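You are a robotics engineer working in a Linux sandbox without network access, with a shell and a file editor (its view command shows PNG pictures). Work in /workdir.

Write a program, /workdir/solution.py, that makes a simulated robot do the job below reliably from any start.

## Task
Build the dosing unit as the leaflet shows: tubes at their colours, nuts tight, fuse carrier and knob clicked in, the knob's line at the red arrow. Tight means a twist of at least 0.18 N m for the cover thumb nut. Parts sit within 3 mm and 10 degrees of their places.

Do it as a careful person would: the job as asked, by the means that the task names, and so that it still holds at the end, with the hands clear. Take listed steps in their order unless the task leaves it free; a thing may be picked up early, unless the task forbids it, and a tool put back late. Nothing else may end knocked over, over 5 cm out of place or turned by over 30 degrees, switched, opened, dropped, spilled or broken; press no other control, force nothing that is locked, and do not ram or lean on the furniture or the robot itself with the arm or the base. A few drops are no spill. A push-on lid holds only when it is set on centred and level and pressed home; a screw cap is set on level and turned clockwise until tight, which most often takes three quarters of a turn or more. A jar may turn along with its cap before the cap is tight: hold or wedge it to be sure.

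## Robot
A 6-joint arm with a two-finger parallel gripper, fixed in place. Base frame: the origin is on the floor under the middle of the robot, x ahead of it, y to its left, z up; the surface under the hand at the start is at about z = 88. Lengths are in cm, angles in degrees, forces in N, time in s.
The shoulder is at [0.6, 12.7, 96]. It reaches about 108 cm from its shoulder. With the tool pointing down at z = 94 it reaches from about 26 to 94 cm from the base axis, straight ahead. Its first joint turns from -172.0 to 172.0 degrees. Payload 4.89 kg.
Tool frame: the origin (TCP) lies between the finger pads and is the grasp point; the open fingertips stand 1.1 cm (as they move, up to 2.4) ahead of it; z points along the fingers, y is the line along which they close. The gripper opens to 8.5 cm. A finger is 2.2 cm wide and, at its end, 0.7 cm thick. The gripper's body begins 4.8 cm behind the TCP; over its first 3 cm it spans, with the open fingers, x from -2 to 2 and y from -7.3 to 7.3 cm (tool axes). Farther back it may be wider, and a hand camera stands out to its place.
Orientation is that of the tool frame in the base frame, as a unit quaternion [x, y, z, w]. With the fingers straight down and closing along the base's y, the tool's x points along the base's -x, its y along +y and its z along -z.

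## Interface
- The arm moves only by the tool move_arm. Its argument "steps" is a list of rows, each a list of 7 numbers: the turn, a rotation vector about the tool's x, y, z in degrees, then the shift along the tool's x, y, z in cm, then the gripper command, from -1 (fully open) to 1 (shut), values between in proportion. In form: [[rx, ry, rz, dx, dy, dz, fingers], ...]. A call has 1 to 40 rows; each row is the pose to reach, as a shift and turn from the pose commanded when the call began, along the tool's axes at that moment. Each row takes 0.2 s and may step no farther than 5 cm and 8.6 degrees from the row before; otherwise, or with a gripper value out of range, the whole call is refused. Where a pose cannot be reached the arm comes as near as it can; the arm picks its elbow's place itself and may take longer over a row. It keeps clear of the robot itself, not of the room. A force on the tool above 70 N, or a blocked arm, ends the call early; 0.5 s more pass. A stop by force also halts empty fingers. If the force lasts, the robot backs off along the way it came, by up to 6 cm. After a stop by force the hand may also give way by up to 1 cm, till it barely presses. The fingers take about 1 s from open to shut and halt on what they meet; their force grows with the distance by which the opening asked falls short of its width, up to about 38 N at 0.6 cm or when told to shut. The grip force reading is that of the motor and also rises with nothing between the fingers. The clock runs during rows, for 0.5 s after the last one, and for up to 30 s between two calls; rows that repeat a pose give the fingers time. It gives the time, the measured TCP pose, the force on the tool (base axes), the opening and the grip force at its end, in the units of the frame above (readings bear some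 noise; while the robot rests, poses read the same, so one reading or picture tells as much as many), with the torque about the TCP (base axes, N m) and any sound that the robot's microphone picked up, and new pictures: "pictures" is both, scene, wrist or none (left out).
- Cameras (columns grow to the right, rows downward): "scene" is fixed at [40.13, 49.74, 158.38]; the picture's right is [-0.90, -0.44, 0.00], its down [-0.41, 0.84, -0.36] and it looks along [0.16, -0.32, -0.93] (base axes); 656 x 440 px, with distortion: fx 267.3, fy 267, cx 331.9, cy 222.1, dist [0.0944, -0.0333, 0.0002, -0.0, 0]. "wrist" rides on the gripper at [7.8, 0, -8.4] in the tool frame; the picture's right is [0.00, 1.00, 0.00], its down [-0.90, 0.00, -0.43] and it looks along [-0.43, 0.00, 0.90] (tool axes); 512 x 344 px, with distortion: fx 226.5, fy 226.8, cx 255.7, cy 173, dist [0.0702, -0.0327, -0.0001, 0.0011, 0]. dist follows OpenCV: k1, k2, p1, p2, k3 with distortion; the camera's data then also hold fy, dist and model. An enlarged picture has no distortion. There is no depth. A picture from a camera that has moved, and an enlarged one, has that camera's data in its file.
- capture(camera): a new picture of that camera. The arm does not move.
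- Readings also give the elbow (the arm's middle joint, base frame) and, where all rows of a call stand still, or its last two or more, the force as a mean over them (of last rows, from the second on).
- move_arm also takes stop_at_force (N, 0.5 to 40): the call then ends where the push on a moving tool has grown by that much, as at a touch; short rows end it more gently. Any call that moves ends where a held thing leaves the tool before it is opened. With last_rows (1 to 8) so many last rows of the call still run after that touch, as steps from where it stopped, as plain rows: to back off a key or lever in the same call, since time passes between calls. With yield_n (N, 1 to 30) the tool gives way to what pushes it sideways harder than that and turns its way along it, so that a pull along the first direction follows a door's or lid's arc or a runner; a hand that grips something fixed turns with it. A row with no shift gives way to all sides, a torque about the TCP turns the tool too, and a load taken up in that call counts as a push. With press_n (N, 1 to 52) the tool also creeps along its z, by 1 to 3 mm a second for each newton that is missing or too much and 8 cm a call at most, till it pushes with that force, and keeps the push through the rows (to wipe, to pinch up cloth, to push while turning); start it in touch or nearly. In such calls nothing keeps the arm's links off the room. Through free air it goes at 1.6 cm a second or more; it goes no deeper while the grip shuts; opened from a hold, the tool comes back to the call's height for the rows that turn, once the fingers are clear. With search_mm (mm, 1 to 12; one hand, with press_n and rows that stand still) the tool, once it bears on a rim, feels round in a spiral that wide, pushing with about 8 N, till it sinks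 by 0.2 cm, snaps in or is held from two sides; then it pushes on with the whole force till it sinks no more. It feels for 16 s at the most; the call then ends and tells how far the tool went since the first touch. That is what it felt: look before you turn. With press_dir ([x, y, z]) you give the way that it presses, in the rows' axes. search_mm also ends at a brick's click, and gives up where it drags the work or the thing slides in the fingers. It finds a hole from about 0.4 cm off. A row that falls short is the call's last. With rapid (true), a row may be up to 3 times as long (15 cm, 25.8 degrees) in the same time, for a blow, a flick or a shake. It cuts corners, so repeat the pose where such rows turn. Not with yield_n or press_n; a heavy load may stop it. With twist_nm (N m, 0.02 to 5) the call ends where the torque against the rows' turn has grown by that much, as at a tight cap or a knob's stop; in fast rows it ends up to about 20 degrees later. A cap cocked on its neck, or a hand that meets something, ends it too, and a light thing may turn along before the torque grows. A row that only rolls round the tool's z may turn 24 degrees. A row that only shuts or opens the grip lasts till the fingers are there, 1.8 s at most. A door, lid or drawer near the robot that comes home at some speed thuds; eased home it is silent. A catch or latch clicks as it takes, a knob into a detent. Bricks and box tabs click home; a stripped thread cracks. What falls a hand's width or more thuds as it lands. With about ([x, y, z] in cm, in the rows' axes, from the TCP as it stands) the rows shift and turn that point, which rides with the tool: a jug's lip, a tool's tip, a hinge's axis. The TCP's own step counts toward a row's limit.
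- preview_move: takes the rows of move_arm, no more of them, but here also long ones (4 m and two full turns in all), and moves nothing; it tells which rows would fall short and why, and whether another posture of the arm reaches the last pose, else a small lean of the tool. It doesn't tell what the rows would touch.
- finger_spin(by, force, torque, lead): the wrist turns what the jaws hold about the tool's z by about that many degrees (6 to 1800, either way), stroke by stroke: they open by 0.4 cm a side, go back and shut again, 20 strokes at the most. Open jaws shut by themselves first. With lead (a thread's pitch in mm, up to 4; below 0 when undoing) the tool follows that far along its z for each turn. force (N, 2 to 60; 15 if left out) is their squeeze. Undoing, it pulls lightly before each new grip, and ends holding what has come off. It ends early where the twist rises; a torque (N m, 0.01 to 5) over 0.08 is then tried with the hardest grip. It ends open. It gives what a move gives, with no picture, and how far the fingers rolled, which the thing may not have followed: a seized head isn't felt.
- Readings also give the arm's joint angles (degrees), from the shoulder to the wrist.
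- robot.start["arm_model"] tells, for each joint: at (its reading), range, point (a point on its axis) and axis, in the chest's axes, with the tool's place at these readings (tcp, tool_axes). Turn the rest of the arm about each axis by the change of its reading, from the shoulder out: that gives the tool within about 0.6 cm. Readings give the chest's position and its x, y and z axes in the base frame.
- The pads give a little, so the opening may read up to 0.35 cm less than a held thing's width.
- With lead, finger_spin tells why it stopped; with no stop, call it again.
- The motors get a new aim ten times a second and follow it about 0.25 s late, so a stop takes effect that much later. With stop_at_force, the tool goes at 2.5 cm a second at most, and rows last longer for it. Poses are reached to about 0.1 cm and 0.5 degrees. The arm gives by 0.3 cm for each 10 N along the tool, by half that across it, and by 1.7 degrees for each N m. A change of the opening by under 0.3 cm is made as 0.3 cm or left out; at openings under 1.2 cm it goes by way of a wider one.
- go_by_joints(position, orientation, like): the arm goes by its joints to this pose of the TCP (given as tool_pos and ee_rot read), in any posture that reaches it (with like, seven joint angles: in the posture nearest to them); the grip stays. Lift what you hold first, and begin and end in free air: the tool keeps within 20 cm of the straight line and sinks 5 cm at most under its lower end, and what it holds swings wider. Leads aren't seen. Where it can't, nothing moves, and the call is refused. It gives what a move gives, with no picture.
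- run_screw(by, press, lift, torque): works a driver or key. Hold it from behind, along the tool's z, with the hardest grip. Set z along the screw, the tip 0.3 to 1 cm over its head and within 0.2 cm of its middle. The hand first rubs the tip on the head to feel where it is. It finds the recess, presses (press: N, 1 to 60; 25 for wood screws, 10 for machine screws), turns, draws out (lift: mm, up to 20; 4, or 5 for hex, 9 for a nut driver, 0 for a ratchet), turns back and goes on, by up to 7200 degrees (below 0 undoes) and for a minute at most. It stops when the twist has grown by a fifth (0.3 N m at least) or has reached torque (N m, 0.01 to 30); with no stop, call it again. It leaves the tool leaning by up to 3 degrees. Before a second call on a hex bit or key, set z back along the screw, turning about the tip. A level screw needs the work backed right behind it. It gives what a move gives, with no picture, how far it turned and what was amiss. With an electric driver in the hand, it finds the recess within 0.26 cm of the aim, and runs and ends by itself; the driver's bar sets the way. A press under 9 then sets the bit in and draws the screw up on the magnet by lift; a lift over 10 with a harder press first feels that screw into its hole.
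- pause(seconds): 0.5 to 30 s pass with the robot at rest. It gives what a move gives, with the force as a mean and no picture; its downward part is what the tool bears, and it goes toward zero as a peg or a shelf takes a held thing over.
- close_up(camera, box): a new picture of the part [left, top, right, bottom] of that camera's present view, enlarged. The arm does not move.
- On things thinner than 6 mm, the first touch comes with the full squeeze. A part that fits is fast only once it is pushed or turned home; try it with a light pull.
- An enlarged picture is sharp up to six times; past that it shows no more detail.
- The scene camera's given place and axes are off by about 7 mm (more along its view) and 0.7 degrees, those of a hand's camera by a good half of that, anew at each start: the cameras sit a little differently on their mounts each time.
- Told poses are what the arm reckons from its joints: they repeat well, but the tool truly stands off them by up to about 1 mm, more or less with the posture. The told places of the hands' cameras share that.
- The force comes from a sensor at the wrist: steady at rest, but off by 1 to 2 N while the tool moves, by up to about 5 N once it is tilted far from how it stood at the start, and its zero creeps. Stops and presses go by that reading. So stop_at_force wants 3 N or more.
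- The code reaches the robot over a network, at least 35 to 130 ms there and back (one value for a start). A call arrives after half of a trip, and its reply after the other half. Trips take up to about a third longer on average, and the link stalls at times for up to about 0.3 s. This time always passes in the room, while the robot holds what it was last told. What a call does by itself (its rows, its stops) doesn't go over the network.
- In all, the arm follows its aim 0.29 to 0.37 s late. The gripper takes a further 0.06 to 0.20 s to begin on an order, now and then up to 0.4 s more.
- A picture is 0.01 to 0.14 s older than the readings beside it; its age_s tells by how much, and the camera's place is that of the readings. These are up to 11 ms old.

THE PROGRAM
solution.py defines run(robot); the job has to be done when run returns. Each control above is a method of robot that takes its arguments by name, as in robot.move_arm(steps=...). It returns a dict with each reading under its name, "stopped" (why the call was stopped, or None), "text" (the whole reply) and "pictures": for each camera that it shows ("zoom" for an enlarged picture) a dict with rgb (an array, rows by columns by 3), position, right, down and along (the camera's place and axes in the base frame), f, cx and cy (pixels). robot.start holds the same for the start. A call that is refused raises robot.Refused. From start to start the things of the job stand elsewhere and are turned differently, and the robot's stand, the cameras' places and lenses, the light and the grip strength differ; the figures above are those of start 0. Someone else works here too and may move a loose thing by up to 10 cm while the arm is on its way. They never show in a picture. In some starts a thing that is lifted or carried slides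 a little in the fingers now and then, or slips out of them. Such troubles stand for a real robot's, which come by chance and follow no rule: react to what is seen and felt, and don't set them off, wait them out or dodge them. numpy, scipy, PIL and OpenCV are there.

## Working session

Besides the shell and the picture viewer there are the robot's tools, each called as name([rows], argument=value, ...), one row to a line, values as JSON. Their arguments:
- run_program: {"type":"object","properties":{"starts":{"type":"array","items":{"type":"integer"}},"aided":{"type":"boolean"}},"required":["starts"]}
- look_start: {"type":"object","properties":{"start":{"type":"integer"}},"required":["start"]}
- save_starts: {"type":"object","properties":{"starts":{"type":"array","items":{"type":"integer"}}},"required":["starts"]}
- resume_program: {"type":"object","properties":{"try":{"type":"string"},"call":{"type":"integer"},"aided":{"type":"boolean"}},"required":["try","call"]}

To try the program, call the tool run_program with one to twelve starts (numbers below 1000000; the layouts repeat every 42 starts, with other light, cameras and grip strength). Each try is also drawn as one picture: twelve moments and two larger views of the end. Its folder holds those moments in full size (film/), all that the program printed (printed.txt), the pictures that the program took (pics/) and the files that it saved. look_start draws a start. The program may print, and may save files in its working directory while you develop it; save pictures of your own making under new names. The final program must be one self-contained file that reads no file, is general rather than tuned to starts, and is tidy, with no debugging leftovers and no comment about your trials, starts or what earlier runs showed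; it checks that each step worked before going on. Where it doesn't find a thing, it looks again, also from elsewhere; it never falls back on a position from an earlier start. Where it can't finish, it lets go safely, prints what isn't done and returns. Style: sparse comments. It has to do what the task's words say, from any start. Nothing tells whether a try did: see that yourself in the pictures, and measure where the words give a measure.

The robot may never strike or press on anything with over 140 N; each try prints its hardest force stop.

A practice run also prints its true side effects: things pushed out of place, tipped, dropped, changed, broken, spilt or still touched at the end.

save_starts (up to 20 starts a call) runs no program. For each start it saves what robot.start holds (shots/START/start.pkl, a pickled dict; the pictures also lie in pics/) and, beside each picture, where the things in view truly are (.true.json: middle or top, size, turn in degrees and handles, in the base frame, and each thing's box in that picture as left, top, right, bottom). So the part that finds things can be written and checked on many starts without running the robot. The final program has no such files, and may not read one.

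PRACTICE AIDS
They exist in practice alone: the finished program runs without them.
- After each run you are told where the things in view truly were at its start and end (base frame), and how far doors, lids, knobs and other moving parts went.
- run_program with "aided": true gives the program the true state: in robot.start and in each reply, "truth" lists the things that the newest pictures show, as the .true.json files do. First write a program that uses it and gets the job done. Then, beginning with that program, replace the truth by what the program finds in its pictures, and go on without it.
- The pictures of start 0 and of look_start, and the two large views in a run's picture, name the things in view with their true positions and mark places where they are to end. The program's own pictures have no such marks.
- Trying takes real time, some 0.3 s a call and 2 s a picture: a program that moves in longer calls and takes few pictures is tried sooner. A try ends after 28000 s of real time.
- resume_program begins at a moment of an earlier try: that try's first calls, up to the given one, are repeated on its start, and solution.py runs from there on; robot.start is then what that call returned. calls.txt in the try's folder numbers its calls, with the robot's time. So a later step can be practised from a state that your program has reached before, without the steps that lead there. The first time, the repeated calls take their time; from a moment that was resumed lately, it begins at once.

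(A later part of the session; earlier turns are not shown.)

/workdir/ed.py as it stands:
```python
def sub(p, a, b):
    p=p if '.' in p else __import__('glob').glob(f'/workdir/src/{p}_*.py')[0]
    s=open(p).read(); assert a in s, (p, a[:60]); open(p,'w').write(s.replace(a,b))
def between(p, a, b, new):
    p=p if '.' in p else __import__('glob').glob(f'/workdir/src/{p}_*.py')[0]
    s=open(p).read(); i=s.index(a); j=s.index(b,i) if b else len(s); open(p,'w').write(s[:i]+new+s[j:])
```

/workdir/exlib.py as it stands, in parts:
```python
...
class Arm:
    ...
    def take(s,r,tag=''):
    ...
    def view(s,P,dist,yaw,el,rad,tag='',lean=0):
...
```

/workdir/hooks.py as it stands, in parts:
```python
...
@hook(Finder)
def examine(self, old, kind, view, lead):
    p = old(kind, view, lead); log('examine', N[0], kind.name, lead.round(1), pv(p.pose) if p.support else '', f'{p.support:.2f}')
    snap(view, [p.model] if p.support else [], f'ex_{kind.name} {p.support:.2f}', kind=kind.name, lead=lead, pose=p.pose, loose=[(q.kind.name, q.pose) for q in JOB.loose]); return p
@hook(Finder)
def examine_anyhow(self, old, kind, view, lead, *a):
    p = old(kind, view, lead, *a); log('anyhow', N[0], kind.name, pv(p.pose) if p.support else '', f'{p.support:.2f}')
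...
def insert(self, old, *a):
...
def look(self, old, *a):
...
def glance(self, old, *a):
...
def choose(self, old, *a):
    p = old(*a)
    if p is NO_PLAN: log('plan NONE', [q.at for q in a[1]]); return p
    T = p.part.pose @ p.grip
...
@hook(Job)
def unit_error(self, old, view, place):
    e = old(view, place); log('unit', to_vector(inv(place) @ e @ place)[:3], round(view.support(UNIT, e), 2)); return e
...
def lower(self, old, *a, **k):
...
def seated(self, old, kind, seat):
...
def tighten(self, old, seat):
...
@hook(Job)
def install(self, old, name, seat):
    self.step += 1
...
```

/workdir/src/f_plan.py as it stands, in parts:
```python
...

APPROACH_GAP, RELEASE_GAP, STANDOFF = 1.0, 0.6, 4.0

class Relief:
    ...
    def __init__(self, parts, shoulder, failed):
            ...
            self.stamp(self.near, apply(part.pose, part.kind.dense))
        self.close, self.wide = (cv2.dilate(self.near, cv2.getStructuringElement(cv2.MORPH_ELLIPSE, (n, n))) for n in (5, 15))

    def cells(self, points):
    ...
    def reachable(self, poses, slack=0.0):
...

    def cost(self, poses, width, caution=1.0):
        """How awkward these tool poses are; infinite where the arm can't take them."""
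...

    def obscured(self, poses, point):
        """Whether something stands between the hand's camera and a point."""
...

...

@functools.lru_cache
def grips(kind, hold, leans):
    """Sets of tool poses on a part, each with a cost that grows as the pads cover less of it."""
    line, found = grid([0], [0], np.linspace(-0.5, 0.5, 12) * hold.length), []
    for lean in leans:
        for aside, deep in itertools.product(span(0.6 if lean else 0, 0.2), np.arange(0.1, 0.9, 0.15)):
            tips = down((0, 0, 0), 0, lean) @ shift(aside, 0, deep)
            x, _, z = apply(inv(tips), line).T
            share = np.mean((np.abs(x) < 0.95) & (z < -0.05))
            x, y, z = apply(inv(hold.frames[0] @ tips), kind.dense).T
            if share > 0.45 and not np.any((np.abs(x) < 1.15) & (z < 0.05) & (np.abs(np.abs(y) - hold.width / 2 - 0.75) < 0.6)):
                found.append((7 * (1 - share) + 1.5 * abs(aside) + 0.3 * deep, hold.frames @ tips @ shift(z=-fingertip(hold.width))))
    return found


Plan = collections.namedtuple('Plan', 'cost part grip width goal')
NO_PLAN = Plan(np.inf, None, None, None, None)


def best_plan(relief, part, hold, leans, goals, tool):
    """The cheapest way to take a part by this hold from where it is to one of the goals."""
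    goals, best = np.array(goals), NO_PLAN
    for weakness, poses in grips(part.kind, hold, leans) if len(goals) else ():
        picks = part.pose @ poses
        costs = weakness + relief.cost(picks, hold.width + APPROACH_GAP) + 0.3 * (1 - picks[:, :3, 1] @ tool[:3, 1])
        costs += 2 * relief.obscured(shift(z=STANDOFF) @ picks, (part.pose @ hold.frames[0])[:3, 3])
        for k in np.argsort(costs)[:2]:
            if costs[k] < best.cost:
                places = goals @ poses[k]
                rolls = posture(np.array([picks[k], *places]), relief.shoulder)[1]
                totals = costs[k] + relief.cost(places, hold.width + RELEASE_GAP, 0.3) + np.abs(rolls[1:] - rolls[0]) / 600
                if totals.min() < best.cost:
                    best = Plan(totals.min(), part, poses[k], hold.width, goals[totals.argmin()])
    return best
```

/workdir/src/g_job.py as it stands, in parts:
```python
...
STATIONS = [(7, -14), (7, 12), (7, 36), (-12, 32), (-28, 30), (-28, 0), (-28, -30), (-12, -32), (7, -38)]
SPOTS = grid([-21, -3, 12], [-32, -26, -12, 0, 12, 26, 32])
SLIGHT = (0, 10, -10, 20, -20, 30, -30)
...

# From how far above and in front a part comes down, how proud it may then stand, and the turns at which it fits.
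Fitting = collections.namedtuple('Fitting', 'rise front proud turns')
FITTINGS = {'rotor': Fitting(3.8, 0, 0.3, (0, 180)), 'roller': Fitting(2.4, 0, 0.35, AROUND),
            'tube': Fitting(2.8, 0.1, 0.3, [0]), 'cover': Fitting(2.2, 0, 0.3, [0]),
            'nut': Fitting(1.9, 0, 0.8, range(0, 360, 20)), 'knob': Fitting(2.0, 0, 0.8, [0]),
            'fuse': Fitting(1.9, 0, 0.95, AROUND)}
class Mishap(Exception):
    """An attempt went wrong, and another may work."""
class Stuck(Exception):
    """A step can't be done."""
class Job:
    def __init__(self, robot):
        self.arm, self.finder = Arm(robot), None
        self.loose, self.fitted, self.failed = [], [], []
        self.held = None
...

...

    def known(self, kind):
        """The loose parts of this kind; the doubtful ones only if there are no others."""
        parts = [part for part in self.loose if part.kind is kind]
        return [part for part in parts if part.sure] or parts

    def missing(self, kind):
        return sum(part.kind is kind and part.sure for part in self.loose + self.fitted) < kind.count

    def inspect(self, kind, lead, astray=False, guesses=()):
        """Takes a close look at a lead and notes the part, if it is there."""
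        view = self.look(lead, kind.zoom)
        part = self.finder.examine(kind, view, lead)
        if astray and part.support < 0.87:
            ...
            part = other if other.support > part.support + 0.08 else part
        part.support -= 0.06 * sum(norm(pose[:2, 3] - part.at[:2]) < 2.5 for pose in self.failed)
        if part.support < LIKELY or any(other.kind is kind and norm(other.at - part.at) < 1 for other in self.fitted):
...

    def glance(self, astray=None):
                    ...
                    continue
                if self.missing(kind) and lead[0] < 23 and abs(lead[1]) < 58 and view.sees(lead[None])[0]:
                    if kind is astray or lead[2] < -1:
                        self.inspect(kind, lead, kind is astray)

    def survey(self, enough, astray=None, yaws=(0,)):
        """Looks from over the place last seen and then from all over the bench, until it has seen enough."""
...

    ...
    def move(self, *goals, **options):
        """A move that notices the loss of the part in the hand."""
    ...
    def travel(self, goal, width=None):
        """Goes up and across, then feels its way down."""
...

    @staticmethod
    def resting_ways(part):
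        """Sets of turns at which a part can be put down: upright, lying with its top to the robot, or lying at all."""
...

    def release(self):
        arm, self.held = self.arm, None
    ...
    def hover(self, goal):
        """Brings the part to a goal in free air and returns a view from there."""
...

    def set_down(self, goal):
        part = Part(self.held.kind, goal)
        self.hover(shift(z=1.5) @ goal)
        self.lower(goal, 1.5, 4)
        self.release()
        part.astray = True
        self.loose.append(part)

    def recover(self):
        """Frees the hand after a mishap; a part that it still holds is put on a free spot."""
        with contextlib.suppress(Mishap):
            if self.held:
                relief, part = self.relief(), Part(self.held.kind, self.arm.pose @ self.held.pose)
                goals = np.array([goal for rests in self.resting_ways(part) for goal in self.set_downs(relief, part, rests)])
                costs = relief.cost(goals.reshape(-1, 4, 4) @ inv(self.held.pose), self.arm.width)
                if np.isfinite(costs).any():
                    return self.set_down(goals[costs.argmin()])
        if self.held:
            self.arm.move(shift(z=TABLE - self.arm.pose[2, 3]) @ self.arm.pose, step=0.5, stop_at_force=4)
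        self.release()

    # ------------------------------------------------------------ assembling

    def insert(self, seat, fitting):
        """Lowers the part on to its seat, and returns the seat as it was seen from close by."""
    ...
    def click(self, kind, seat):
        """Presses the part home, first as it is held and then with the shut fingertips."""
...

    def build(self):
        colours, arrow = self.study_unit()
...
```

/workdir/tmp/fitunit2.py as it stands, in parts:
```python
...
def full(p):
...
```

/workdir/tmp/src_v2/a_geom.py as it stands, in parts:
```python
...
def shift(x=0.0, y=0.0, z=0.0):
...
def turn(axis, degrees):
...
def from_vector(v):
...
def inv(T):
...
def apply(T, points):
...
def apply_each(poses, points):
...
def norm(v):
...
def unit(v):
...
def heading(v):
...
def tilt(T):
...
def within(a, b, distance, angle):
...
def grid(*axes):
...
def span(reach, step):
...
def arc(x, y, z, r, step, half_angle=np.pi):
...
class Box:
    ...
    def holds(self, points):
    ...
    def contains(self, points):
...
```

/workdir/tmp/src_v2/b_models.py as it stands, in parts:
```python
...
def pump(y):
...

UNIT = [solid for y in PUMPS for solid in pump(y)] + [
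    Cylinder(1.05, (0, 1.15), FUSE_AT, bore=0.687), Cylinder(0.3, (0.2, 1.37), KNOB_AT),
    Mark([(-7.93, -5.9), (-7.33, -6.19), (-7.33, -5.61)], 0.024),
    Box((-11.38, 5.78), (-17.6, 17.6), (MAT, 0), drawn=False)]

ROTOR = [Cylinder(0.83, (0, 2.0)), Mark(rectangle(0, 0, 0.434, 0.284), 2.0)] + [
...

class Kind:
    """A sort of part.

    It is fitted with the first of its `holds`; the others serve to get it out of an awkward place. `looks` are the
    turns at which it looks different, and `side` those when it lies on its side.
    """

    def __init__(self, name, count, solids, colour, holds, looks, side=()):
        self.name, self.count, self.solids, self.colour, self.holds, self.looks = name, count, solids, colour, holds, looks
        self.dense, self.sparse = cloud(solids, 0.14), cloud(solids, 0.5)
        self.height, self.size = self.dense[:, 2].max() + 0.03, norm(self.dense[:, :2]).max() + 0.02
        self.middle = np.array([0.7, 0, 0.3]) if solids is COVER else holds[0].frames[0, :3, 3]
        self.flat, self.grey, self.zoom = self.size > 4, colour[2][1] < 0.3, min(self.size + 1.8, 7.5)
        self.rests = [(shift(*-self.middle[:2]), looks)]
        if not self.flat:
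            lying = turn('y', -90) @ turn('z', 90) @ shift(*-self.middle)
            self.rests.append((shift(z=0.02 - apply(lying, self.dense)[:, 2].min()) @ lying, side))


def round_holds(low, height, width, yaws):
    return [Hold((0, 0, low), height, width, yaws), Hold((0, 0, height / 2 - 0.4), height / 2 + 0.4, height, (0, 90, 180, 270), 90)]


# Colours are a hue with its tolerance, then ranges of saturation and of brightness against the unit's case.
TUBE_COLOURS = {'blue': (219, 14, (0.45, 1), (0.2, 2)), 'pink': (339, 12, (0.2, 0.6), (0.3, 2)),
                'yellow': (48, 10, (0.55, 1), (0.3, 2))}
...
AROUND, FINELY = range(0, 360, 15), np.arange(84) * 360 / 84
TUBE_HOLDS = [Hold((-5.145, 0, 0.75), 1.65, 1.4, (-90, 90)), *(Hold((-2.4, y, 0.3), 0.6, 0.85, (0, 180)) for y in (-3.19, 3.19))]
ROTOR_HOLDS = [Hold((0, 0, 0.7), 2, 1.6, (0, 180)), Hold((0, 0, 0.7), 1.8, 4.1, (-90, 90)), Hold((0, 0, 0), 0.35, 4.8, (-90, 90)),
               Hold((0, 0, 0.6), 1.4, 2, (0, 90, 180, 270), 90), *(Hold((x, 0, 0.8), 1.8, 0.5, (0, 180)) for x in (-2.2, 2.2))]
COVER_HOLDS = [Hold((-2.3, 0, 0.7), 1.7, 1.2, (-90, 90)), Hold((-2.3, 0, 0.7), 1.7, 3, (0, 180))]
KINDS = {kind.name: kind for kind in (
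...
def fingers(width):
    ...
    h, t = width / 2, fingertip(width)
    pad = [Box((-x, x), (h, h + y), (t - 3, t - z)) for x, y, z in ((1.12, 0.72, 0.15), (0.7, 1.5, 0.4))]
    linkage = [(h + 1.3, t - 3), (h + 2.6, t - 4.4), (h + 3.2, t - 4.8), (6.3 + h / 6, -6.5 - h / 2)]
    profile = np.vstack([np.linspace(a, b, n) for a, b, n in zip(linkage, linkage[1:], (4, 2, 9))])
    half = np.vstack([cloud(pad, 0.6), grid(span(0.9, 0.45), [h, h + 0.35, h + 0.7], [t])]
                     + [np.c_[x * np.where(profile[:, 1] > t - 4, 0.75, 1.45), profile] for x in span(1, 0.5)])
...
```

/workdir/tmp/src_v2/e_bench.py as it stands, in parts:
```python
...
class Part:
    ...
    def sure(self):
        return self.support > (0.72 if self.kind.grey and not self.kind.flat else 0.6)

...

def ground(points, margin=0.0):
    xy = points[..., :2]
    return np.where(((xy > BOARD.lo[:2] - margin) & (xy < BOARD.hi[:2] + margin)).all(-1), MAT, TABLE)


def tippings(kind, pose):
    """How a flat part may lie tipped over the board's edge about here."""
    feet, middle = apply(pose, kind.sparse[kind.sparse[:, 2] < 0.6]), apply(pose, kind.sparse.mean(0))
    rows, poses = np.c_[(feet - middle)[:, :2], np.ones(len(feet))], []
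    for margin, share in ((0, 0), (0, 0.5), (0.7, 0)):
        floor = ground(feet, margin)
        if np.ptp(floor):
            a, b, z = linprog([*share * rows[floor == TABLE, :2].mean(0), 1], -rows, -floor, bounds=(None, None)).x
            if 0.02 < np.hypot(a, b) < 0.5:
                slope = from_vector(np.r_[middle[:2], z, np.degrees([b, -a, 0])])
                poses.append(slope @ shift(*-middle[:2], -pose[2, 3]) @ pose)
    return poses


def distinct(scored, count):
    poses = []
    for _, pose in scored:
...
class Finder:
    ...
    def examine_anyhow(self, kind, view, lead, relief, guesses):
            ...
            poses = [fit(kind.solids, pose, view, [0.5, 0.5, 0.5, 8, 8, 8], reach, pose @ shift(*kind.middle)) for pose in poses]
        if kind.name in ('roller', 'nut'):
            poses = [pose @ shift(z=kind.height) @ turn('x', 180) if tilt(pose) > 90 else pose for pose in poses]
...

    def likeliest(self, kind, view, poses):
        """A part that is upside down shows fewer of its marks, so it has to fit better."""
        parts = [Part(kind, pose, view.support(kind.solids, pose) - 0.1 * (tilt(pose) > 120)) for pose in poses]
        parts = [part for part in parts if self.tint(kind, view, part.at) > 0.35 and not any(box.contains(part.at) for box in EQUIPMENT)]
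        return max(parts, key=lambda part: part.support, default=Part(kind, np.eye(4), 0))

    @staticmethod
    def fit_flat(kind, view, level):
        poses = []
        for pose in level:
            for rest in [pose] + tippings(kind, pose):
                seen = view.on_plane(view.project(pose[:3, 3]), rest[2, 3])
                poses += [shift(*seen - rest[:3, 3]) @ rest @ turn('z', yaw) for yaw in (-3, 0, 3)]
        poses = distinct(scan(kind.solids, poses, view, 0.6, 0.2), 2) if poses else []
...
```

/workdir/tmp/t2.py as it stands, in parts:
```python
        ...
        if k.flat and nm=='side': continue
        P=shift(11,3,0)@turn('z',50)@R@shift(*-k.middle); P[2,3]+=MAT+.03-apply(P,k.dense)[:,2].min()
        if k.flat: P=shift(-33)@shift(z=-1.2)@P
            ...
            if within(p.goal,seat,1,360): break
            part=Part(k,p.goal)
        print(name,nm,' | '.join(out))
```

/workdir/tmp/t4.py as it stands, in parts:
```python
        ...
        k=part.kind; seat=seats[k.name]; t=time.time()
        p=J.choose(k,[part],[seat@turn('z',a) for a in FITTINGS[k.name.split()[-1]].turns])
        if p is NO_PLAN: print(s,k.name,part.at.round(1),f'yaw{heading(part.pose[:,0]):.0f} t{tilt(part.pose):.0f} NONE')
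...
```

```bash
cd /workdir && export OMP_NUM_THREADS=1 OPENBLAS_NUM_THREADS=1; python3 - <<'E'
from ed import *
# models
sub('b','''UNIT = [solid for y in PUMPS for solid in pump(y)] + [''','''CASE = Box((-11.38, 5.78), (-17.6, 17.6), (MAT, 0), drawn=False)
UNIT = [solid for y in PUMPS for solid in pump(y)] + [''')
sub('b''','''0.024),
    Box((-11.38, 5.78), (-17.6, 17.6), (MAT, 0), drawn=False)]''','0.024), CASE]')
between('b','class Kind:','def round_holds','''class Kind:
    """A sort of part.

    It is fitted with the first of its `holds`; the others serve to get it out of an awkward place. `looks` are the
    turns at which it looks different, and `side` those when it lies on its side.
    """

    def __init__(self, name, count, solids, colour, holds, looks, side=()):
        self.name, self.count, self.solids, self.colour = name, count, solids, colour
        self.holds, self.looks, self.side = holds, looks, side
        self.dense, self.sparse = cloud(solids, 0.14), cloud(solids, 0.5)
        self.height, self.size = self.dense[:, 2].max() + 0.03, norm(self.dense[:, :2]).max() + 0.02
        self.middle = np.array([0.7, 0, 0.3]) if solids is COVER else holds[0].frames[0, :3, 3]
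        self.flat, self.grey, self.zoom = self.size > 4, colour[2][1] < 0.3, min(self.size + 1.8, 7.5)
        self.reversible = name in ('roller', 'nut')
        self.upright, self.inverted = self.resting(np.eye(4)), self.resting(turn('x', 180))
        self.lying = self.resting(turn('y', -90) @ turn('z', 90))

    def resting(self, turned):
        """The pose at this turn that has the part's middle over the origin and its lowest point level with it."""
        pose = turned @ shift(*-self.middle)
        return shift(z=0.03 - apply(pose, self.dense)[:, 2].min()) @ pose


''')
sub('b','''TUBE_HOLDS = [Hold((-5.145, 0, 0.75), 1.65, 1.4, (-90, 90)), *(Hold((-2.4, y, 0.3), 0.6, 0.85, (0, 180)) for y in (-3.19, 3.19))]''',
'''TUBE_HOLDS = [Hold((-5.145, 0, 0.75), 1.65, 1.4, (-90, 90)), Hold((-5.145, 0, 0.1), 1.2, 7.98, (0, 180)),
              *(Hold((-2.4, y, 0.3), 0.6, 0.85, (0, 180)) for y in (-3.19, 3.19))]''')
sub('b','''Hold((-2.3, 0, 0.7), 1.7, 3, (0, 180))]''','''Hold((-2.3, 0, 0.7), 1.7, 3, (0, 180)),
               Hold((-2.6, 0, 0), 0.3, 8.4, (0, 180))]''')
sub('b','((1.12, 0.72, 0.15), (0.7, 1.5, 0.4))','((1.14, 0.68, 0.1), (0.7, 1.3, 0.55))')
sub('b','[h, h + 0.35, h + 0.7], [t]','[h, h + 0.3, h + 0.6], [t]')
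sub('b','(h + 1.3, t - 3)','(h + 1.4, t - 3)')
# bench
sub('e',"return self.support > (0.72 if self.kind.grey and not self.kind.flat else 0.6)","return self.support > (0.79 if self.kind.reversible else 0.6)")
between('e','def ground','def distinct','''def ground(points, margin=0.0):
    over = [((points > box.lo - margin) & (points < box.hi + margin))[..., :2].all(-1) for box in (CASE, BOARD)]
    return np.select(over, (0, MAT), TABLE)


def tippings(kind, pose):
    """How a flat part at this level pose may come to rest aslant, on an edge or on its own bumps."""
    points = apply(pose, kind.dense[::13])
    middle = points.mean(0)
    rows, poses = np.c_[(points - middle)[:, :2], np.ones(len(points))], []
    for margin, share in ((0, 0), (0, 0.5), (0.7, 0)):
        floor = ground(points, margin)
        weight = [*share * rows[floor == floor.min(), :2].mean(0), 1]
        a, b, rise = linprog(weight, -rows, points[:, 2] - floor, bounds=(None, None)).x
        slanted = from_vector(np.r_[middle + (0, 0, rise), np.degrees([b, -a, 0])]) @ shift(*-middle) @ pose
        if 0.02 < np.hypot(a, b) < 0.5 and not any(within(slanted, other, 0.1, 1) for other in poses):
            poses.append(slanted)
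    return poses


''')
between('e','    def examine(self','    def examine_anyhow','''    def examine(self, kind, view, lead, astray):
        """The part resting on a level top that best explains the picture about a lead."""
        pixel, found = view.project(lead), []
        rests = [(kind.upright, kind.looks), (kind.lying, kind.side)]
        rests += [(kind.inverted, kind.looks)] * (astray and not kind.reversible)
        for floor, (rest, yaws) in itertools.product([MAT, TABLE] + [0] * astray, rests):
            at = view.on_plane(pixel, floor + apply(rest, kind.middle)[2])
            if not len(yaws) or floor not in (ground(at, -1), ground(at, 1)):
                continue
            poses = [shift(*at[:2], floor) @ turn('z', yaw) @ rest for yaw in yaws]
            if kind.flat:
                found += self.fit_flat(kind, view, distinct(scan(kind.solids, poses, view, 1.5, 0.3), 4))
                continue
            for pose in distinct(scan(kind.solids, poses, view, 1.05), 2):
                pose = fit(kind.solids, pose, view, [0.3, 0.3, 0.02, 0.1, 0.1, 10], frame=pose @ inv(rest))
                if floor in (ground(apply(pose, kind.middle), margin) for margin in (-0.6, 0.6)):
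                    found.append(pose)
        return self.likeliest(kind, view, found)

''')
sub('e',"if kind.name in ('roller', 'nut'):","if kind.reversible:")
between('e','    def likeliest','    @staticmethod\n    def fit_flat','''    def likeliest(self, kind, view, poses):
        """A part that is upside down, or a ring seen side on, shows fewer of its marks and has to fit better."""
        parts = [Part(kind, np.eye(4), 0)]
        for pose in poses:
            part, points = Part(kind, pose, view.support(kind.solids, pose)), apply(pose, kind.sparse)
            side_on = kind.reversible and abs(unit(view.eye - part.at) @ pose[:3, 2]) < 0.2
            part.support -= (0.04 if kind.solids is TUBE else 0.1) * (side_on or tilt(pose) > 120)
            buried = np.any([box.contains(points + (0, 0, 0.4)) for box in (CASE, *EQUIPMENT)], 0).mean()
            if self.tint(kind, view, part.at) > 0.35 and buried < 0.25:
                parts.append(part)
        return max(parts, key=lambda part: part.support)

''')
# plan
sub('f','APPROACH_GAP, RELEASE_GAP, STANDOFF = 1.0, 0.6, 4.0','APPROACH_GAP, RELEASE_GAP, TIGHT_GAP, STANDOFF = 1.0, 0.6, 0.35, 4.0')
sub('f','''        self.close, self.wide = (cv2.dilate(self.near, cv2.getStructuringElement(cv2.MORPH_ELLIPSE, (n, n))) for n in (5, 15))
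''','''        small, medium, large = (cv2.getStructuringElement(cv2.MORPH_ELLIPSE, (n, n)) for n in (3, 5, 15))
        self.core = cv2.erode(self.near, small) - 0.1
        self.close, self.wide = cv2.dilate(self.near, medium), cv2.dilate(self.near, large)
''')
between('f','    def cost(self','    def obscured','''    def cost(self, poses, width, caution=1.0, grazing=False):
        """How awkward these tool poses are; infinite where the arm can't take them."""
        lean, cost = 180 - tilt(poses), np.full(len(poses), np.inf)
        ok = (lean < 78) & (np.abs(poses[:, 2, 1]) < 0.75)
        ok[ok] = self.reachable(poses[ok]) & self.reachable(shift(z=STANDOFF) @ poses[ok])
        body = self.above(self.wide, apply_each(poses[ok], BODY)).min(1)
        ok[ok] = body > 0.5
        points = apply_each(poses[ok], fingers(width))
        cells = self.cells(points)
        core, near, close, wide = (points[..., 2] - top[cells] for top in (self.core, self.near, self.close, self.wide))
        room = (core if grazing else near).min(1)
        tight = 8 * np.maximum(0.3 - room, 0) + (close < 0).any(1)
        tight += (100 * (near < 0) + 6 * (close < 0) + 6 * (wide < 0)).mean(1)
        cost[ok] = (np.where(room > 0.1, caution * tight, np.inf) + np.maximum(2 - body[body > 0.5], 0)
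                    + lean[ok] / 20 + 10 * np.abs(poses[ok, 2, 1]))
        for pose in self.failed:
            cost += 8 / (1 + (((poses - pose) * [2, 2, 2, 0.25]) ** 2).sum((1, 2)))
        return cost

    def opening(self, pose, least, most):
        """The widest opening in this range that leaves the fingers well clear."""
        clear = [width for width in np.linspace(least, most, 6)
                 if self.above(self.wide, apply(pose, fingers(width))).min() > 0.3]
        return max(clear, default=least)

    def way_out(self, points):
        """The short level shift that best brings a thing with these points into the open."""
        ways = arc(0, 0, 0, 2.5, 0.6)[:, :3]
        swept = points + np.linspace(0.2, 1, 5)[:, None, None, None] * ways[:, None]
        blocked, crowded = (np.clip(-self.above(top, swept), 0, 1) for top in (self.near, self.wide))
        return ways[np.argmin(5 * blocked.mean((0, 2)) + crowded[-1].mean(1) + ways[:, 0] / 100)]

''')
between('f','@functools.lru_cache','',  '''@functools.lru_cache
def grips(kind, hold, leans, grazing):
    """Sets of tool poses on a part, each with a cost that grows as the pads cover less of it."""
    line, found = grid([0], [0], np.linspace(-0.5, 0.5, 12) * hold.length), []
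    stretch = 10 * max(hold.width + APPROACH_GAP - OPEN, 0)
    for lean in leans:
        asides = span(0.8, 0.1) if grazing else span(0.6 if lean else 0, 0.2)
        for aside, deep in itertools.product(asides, np.arange(0.1, 0.9, 0.15)):
            tips = down((0, 0, 0), 0, lean) @ shift(aside, 0, deep)
            x, _, z = apply(inv(tips), line).T
            share = np.mean((np.abs(x) < 0.95) & (z < -0.05))
            if share > 0.45:
                x, y, z = apply_each(inv(hold.frames @ tips), kind.dense[::5]).T
                in_pads = (np.abs(x) < 1.15) & (z < 0.05) & (np.abs(np.abs(y) - hold.width / 2 - 0.75) < 0.6)
                poses = hold.frames[~(in_pads | (z < -3.5)).any(0)] @ tips @ shift(z=-fingertip(hold.width))
                found.append((7 * (1 - share) + 1.5 * abs(aside) + 0.3 * deep + stretch, poses))
    return [grip for grip in found if len(grip[1])]


Plan = collections.namedtuple('Plan', 'cost part grip width opening goal')
NO_PLAN = Plan(np.inf, None, None, None, None, None)


def better_plan(best, extra, relief, part, hold, leans, grazing, goals, tool):
    """The cheapest way to take a part by this hold to one of the goals, if it beats the best so far."""
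    goals, opening = np.array(goals), min(hold.width + (TIGHT_GAP if grazing else APPROACH_GAP), OPEN)
    for weakness, poses in grips(part.kind, hold, leans, grazing) if len(goals) and extra < best.cost else ():
        picks = part.pose @ poses
        costs = extra + weakness + relief.cost(picks, opening, 1, grazing) + 0.3 * (1 - picks[:, :3, 1] @ tool[:3, 1])
        costs += 2 * relief.obscured(shift(z=STANDOFF) @ picks, (part.pose @ hold.frames[0])[:3, 3])
        for k in np.argsort(costs)[:2]:
            if costs[k] < best.cost:
                places = goals @ poses[k]
                rolls = posture(np.array([picks[k], *places]), relief.shoulder)[1]
                totals = costs[k] + np.abs(rolls[1:] - rolls[0]) / 600
                totals += relief.cost(places, min(hold.width + RELEASE_GAP, OPEN), 0.3)
                if totals.min() < best.cost:
                    best = Plan(totals.min(), part, poses[k], hold.width, opening, goals[totals.argmin()])
    return best


def resting_ways(part):
    """Sets of turns at which a part can be put down, those that are of most use first."""
    kind = part.kind
    ways = [(AROUND, [kind.upright])]
    if kind.flat:
        ways.append((range(-60, 61, 20), [kind.resting(turn('y', slope)) for slope in (40, 50, 60, 70)]))
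        awkward = [kind.resting(turn('y', 8) @ turn('x', 180))]
    else:
        rolls = (0, 180) if kind.name == 'rotor' else np.arange(0, 360, 30) + 90 - heading(part.pose[2])
        awkward = [kind.lying @ turn('z', roll) for roll in rolls]
    ways += [((-20, 0, 20), awkward), ((-90, 180, 90), awkward)]
    return [np.array([turn('z', yaw) @ rest for yaw in yaws for rest in rests]) for yaws, rests in ways]


def set_downs(relief, part, rests):
    """Poses at these turns on the free, level spots of the bench that are nearest to a part."""
    spots, free = np.c_[SPOTS, np.minimum(ground(SPOTS), MAT)], []
    for spot in sorted(spots, key=lambda spot: norm(spot - part.at) + 2 * max(spot[0], 0) + abs(spot[1]) / 2):
        poses = shift(*spot) @ rests
        cells = relief.cells(apply_each(poses, part.kind.sparse))
        level = ((relief.wide[cells] < spot[2] + 0.1) & (relief.near[cells] > spot[2] - 0.1)).all(1)
        if level.any():
            free.append(poses[level])
    return [pose for poses in free[:4] for pose in poses]


def plan_move(options, seats, tool):
    """A plan that takes one of the (relief, part) options to a seat, or else to where it is easier to take."""
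    best = NO_PLAN
    for grazing, risk in ((False, 0), (True, 50)):
        for relief, part in options:
            leans = (0,) if part.kind.name == 'nut' else SLIGHT
            if tilt(part.pose) < 50:
                best = better_plan(best, risk, relief, part, part.kind.holds[0], leans, grazing, seats, tool)
        for relief, part in options:
            for rank, rests in enumerate(resting_ways(part)):
                detour = risk + 3 + rank if grazing else (12 if part.astray else 6) + 14 * rank
                goals = set_downs(relief, part, rests) if detour < best.cost else []
                for hold in part.kind.holds:
                    best = better_plan(best, detour, relief, part, hold, STEEP, grazing, goals, tool)
    return best


def plan_drag(relief, part):
    """Where the shut fingertips can press on a part's top, and the shift to drag it by; None if nowhere."""
    points = apply(part.pose, part.kind.dense)
    top = points[points[:, 2] > points[:, 2].max() - 0.1].mean(0)
    way, aims = relief.way_out(points[::9]), grid(span(0.5, 0.25), span(0.5, 0.25), AROUND, (0, 20, -20))
    poses = np.array([down(top + (x, y, 0), yaw, lean) @ shift(z=-fingertip(0)) for x, y, yaw, lean in aims])
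    costs = relief.cost(poses, 0) + np.minimum(relief.cost(shift(*way) @ poses, 0), 20) + 3 * norm(aims[:, :2])
    return (poses[costs.argmin()], way) if np.isfinite(costs.min()) else None
''')
sub('f','''STANDOFF = 1.0, 0.6, 0.35, 4.0
''','''STANDOFF = 1.0, 0.6, 0.35, 4.0
SPOTS = grid([-21, -3, 12], [-32, -26, -12, 0, 12, 26, 32])
SLIGHT = (0, 10, -10, 20, -20, 30, -30)
STEEP = (*SLIGHT, 45, -45, 60, -60, 90, -90, 110, -110, 120, -120, 135, -135, 150, -150, 180)
''')
sub('e',"over = [((points > box.lo - margin) & (points < box.hi + margin))[..., :2].all(-1) for box in (CASE, BOARD)]","xy = points[..., :2]\n    over = [((xy > box.lo[:2] - margin) & (xy < box.hi[:2] + margin)).all(-1) for box in (CASE, BOARD)]")
# job
between('g','SPOTS = grid','\n# From how far','')
between('g','    def known(self','    def missing','''    def known(self, kind):
        """The loose parts of this kind, or else the likeliest of the doubtful ones."""
        parts = sorted((part for part in self.loose if part.kind is kind), key=lambda part: -part.support)
        return [part for part in parts if part.sure] or parts[:1]

''')
sub('g','''        view = self.look(lead, kind.zoom)
        part = self.finder.examine(kind, view, lead)''','''        view = self.look(lead, 9.5 if kind.solids is TUBE and astray else kind.zoom)
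        part = self.finder.examine(kind, view, lead, astray)''')
sub('g',"part.support -= 0.06 * sum(norm(pose[:2, 3] - part.at[:2]) < 2.5 for pose in self.failed)","part.support -= 0.04 * sum(norm(place - part.at) < 1.5 for place in self.vacant)")
sub('g',"self.loose, self.fitted, self.failed = [], [], []","self.loose, self.fitted, self.failed, self.vacant = [], [], [], []")
sub('g','''                if self.missing(kind) and lead[0] < 23 and abs(lead[1]) < 58 and view.sees(lead[None])[0]:
                    if kind is astray or lead[2] < -1:
                        self.inspect(kind, lead, kind is astray)''','''                on_bench = lead[0] < (21 if lead[1] > -5 else 30) and abs(lead[1]) < 58
                if self.missing(kind) and on_bench and view.sees(lead[None])[0] and (kind is astray or lead[2] < -1):
                    self.inspect(kind, lead, kind is astray)''')
between('g','    def survey(self','    def unit_error','''    def survey(self, enough, astray=None):
        """Looks from over the place last seen and then from all over the bench, until it has seen enough."""
        for yaw in (0, 90, -90) if astray else (0,):
            pose = down((*np.minimum(self.last_seen[:2], (15, 45)), 12), yaw)
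            stations = [pose] + [down((*at, 12), yaw) @ shift(x=-LENS[0]) for at in STATIONS]
            stations += [down((0, y, 12), yaw) for y in (-10, 10) if astray]
            while stations and not enough():
                near = self.last_seen if astray else pose[:3, 3]
                pose = stations.pop(np.argmin([norm(station[:3, 3] - near) for station in stations]))
                while posture(pose, self.arm.shoulder)[0] < 1.5:
                    pose = shift(*unit(self.arm.shoulder - pose[:3, 3])[:2] / 2) @ pose
                with contextlib.suppress(Mishap):
                    self.travel(pose, OPEN)
                self.glance(astray)

''')
between('g','    @staticmethod\n    def resting_ways','    def release','''    def choose(self, parts, seats):
        on_unit = [part for part in parts if part.at[2] > -1]
        return plan_move([(self.relief(part), part) for part in on_unit or parts], seats, self.arm.pose)

    def drag(self, part):
        """Draws a part that can't be gripped towards the open, with the shut fingertips on its top."""
        plan = plan_drag(self.relief(part), part)
        self.loose.remove(part)
        self.last_seen = part.at
        if plan is None:
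            self.vacant.append(part.at)
            return
        pose, way = plan
        self.travel(shift(z=STANDOFF) @ pose, 0)
        self.arm.move(shift(z=-0.6) @ pose, step=0.2, stop_at_force=3)
        self.arm.move(shift(*way) @ self.arm.pose, step=0.3, stop_at_force=10)

    def approach(self, kind, seats):
        """Goes over a part of this kind and returns a plan made from a fresh look at it."""
        parts = self.known(kind)
        if not parts:
            raise Stuck(f'no {kind.name} is in sight')
        for looks in range(5):
            plan = self.choose(parts, seats)
            if plan is NO_PLAN:
                self.drag(max(parts, key=lambda part: part.at[2]))
                raise Mishap('there was no room to take it')
            above = backed(plan.part.pose @ plan.grip, STANDOFF)
            if looks and within(self.arm.pose, above, 1.2, 22):
                return plan
            widest = min(plan.width + (5 if kind.flat else 3), OPEN)
            self.travel(above, self.relief().opening(above, plan.opening, widest))
            if looks == 4:
                return plan
            self.loose.remove(plan.part)
            self.last_seen = plan.part.at
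            parts = [self.inspect(kind, plan.part.at, plan.part.astray, [plan.part.pose])]
            if parts == [None]:
                self.vacant.append(plan.part.at)
                raise Mishap('it is no longer there')

    def grasp(self, plan):
        arm, pose = self.arm, plan.part.pose @ plan.grip
        self.failed.append(pose)
        arm.move(backed(pose, STANDOFF), width=plan.opening, rest=3, stop_at_force=10)
        if not arm.move(pose, stop_at_force=8) and not within(arm.pose, pose, 0.3, 5):
            raise Mishap('the fingers met something')
        arm.move(width=0, rest=2)
        if abs(arm.width - plan.width) > 0.35:
            raise Mishap('the fingers did not close on it')
        self.failed.pop()
        self.loose.remove(plan.part)
        self.held = Part(plan.part.kind, inv(arm.pose) @ plan.part.pose)
        if not self.move(shift(z=STANDOFF) @ pose, step=1.5):
            raise Mishap('it did not come up')

''')
between('g','    def set_down(self','    # ------------------------------------------------------------ assembling','''    def set_down(self, goal):
        """Puts the part down; a flat one that is stood aslant tips upright, and has to be found again."""
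        part = Part(self.held.kind, goal)
        self.hover(shift(z=1.5) @ goal)
        self.lower(goal, 1.5, 4)
        self.release()
        part.astray, self.last_seen = True, part.at
        if not (part.kind.flat and 20 < tilt(goal) < 90):
            self.loose.append(part)

    def recover(self):
        """Frees the hand after a mishap; a part that it still holds is put on a free spot."""
        with contextlib.suppress(Mishap):
            if self.held:
                relief, part = self.relief(), Part(self.held.kind, self.arm.pose @ self.held.pose)
                goals = np.array([goal for rests in resting_ways(part) for goal in set_downs(relief, part, rests)])
                costs = relief.cost(shift(z=1) @ goals.reshape(-1, 4, 4) @ inv(self.held.pose), self.arm.width)
                if np.isfinite(costs).any():
                    return self.set_down(goals[costs.argmin()])
        if self.held:
            self.arm.move(shift(z=TABLE - self.arm.pose[2, 3]) @ self.arm.pose, step=0.5, stop_at_force=4)
        self.release()

''')
between('g','    def install(self','    def build','''    def attempt(self, kind, seat):
        """Returns the pose of the fitted part, or None if it was only put where it is easier to take."""
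        fitting = FITTINGS[kind.name.split()[-1]]
        plan = self.approach(kind, [seat @ turn('z', a) for a in fitting.turns])
        self.grasp(plan)
        if not within(plan.goal, seat, 1, 360):
            return self.set_down(plan.goal)
        self.arm.heard, self.last_seen = '', seat[:3, 3]
        seen = self.insert(plan.goal, fitting)
        if kind.name in ('knob', 'fuse'):
            self.click(kind, seen)
        elif kind.name == 'nut':
            self.tighten(seen)
        else:
            self.release()
        return self.seated(kind, plan.goal)

    def install(self, name, seat):
        kind, self.failed = KINDS[name], []
        self.survey(lambda: any(part.sure for part in self.known(kind)), kind)
        for _ in range(16):
            try:
                pose = self.attempt(kind, seat)
                if pose is not None:
                    return pose
            except Mishap as mishap:
                print(f'{name}: {mishap}')
                self.recover()
            self.survey(lambda: not self.missing(kind), kind)
        raise Stuck(f'the {name} did not go on')

''')
sub('hooks.py',"def examine(self, old, kind, view, lead):\n    p = old(kind, view, lead);","def examine(self, old, kind, view, lead, astray):\n    p = old(kind, view, lead, astray);")
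sub('hooks.py',"[q.at for q in a[1]]","[q.at for q in a[0]]")
for f in ('tmp/t2.py','tmp/t4.py'): sub(f,'J.choose(k,','J.choose(')
sub('tmp/t2.py',"            part=Part(k,p.goal)","            part=Part(k,p.goal if not(k.flat and 20<tilt(p.goal)<90) else shift(*p.goal[:2,3],ground(p.goal[:3,3]))); part.astray=True")
sub('tmp/t2.py',"turn('z',50)@R@","turn('z',int(sys.argv[1]))@turn('y',(11 if name=='cover' else 6 if k.flat else 0)*(nm=='flip'))@R@")
E
python3 tmp/t2.py 50 > tmp/o1.txt & python3 tmp/t2.py 150 | grep -v " up "; wait; cat tmp/o1.txt
```

```text
rotor side w4.1 c14 y-120t30>y-165t60 T0 2s | w1.6 c1 y-75t0>y0t0 T0 0s
rotor flip w4.8 c41 y-120t30>y-90t60 T90 5s | w4.1 c20 y-90t30>y-165t60 T0 2s | w1.6 c1 y-75t0>y0t0 T0 0s
roller side w1.78 c17 y-120t31>y-120t60 T0 1s | w1.78 c1 y0t0>y0t0 T0 0s
roller flip NONE 10s
nut side w2.5 c18 y-120t32>y-80t60 T0 2s | w2.5 c0 y40t0>y40t0 T0 0s
nut flip NONE 10s
knob side w2.4 c15 y-120t31>y-120t60 T0 2s | w2.4 c4 y-60t30>y105t30 T0 1s
knob flip w2.4 c65 y-90t30>y-90t60 T90 12s | w2.4 c18 y-90t30>y-165t60 T0 2s | w2.4 c0 y0t0>y-135t0 T0 0s
fuse side w1.7 c15 y-120t31>y-120t60 T0 2s | w1.7 c0 y0t0>y15t0 T0 0s
fuse flip NONE 10s
cover flip w8.4 c36 y-30t34>y0t65 T70 2s | w1.2 c1 y-90t0>y-90t0 T0 0s
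blue tube flip w0.85 c35 y-30t6>y-160t8 T172 3s | w7.98 c36 y20t37>y120t65 T70 2s | w1.4 c1 y-90t0>y-90t0 T0 0s
rotor up w1.6 c1 y50t0>y0t0 T0 0s
rotor side w2 c21 y-130t0>y70t0 T90 4s | w2 c26 y70t0>y70t0 T90 3s | w2 c26 y70t0>y70t0 T90 3s | w2 c26 y70t0>y70t0 T90 3s | w2 c26 y70t0>y70t0 T90 3s
rotor flip NONE 18s
roller up w1.78 c1 y-10t0>y0t0 T0 0s
roller side w1.67 c22 y-130t7>y70t7 T90 3s | w1.67 c27 y70t7>y70t7 T90 2s | w1.67 c27 y70t7>y70t7 T90 3s | w1.67 c27 y70t7>y70t7 T90 3s | w1.67 c27 y70t7>y70t7 T90 2s
roller flip NONE 11s
nut up w2.5 c0 y-10t0>y-20t0 T0 0s
nut side w1.4 c22 y-130t7>y70t7 T90 5s | w1.4 c27 y70t7>y70t7 T90 3s | w1.4 c27 y70t7>y70t7 T90 2s | w1.4 c27 y70t7>y70t7 T90 2s | w1.4 c27 y70t7>y70t7 T90 2s
nut flip w2.5 c45 y110t30>y-90t60 T90 2s | w2.5 c19 y-90t30>y-135t60 T0 2s | w2.5 c0 y5t0>y40t0 T0 0s
knob up w2.4 c0 y-10t0>y-60t0 T0 0s
knob side w1.8 c22 y-130t7>y70t7 T90 3s | w1.8 c27 y70t7>y70t7 T90 2s | w1.8 c27 y70t7>y70t7 T90 2s | w1.8 c27 y70t7>y70t7 T90 2s | w1.8 c27 y70t7>y70t7 T90 2s
knob flip w2.4 c44 y-100t30>y-90t60 T90 2s | w2.4 c18 y-90t30>y-165t60 T0 2s | w2.4 c0 y0t0>y135t0 T0 0s
fuse up w1.7 c0 y-10t0>y-15t0 T0 0s
fuse side w2.45 c22 y-130t8>y70t8 T90 2s | w2.45 c27 y70t7>y70t7 T90 2s | w2.45 c27 y70t7>y70t7 T90 2s | w2.45 c27 y70t7>y70t7 T90 2s | w2.45 c27 y70t7>y70t7 T90 2s
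fuse flip NONE 11s
cover up w1.2 c0 y-40t0>y-90t0 T0 0s
cover flip w8.4 c34 y50t34>y140t65 T70 3s | w1.2 c1 y-90t0>y-90t0 T0 0s
blue tube up w1.4 c0 y-40t0>y-90t0 T0 0s
blue tube flip w7.98 c31 y-130t39>y-40t65 T70 3s | w1.4 c0 y-90t0>y-90t0 T0 0s
```

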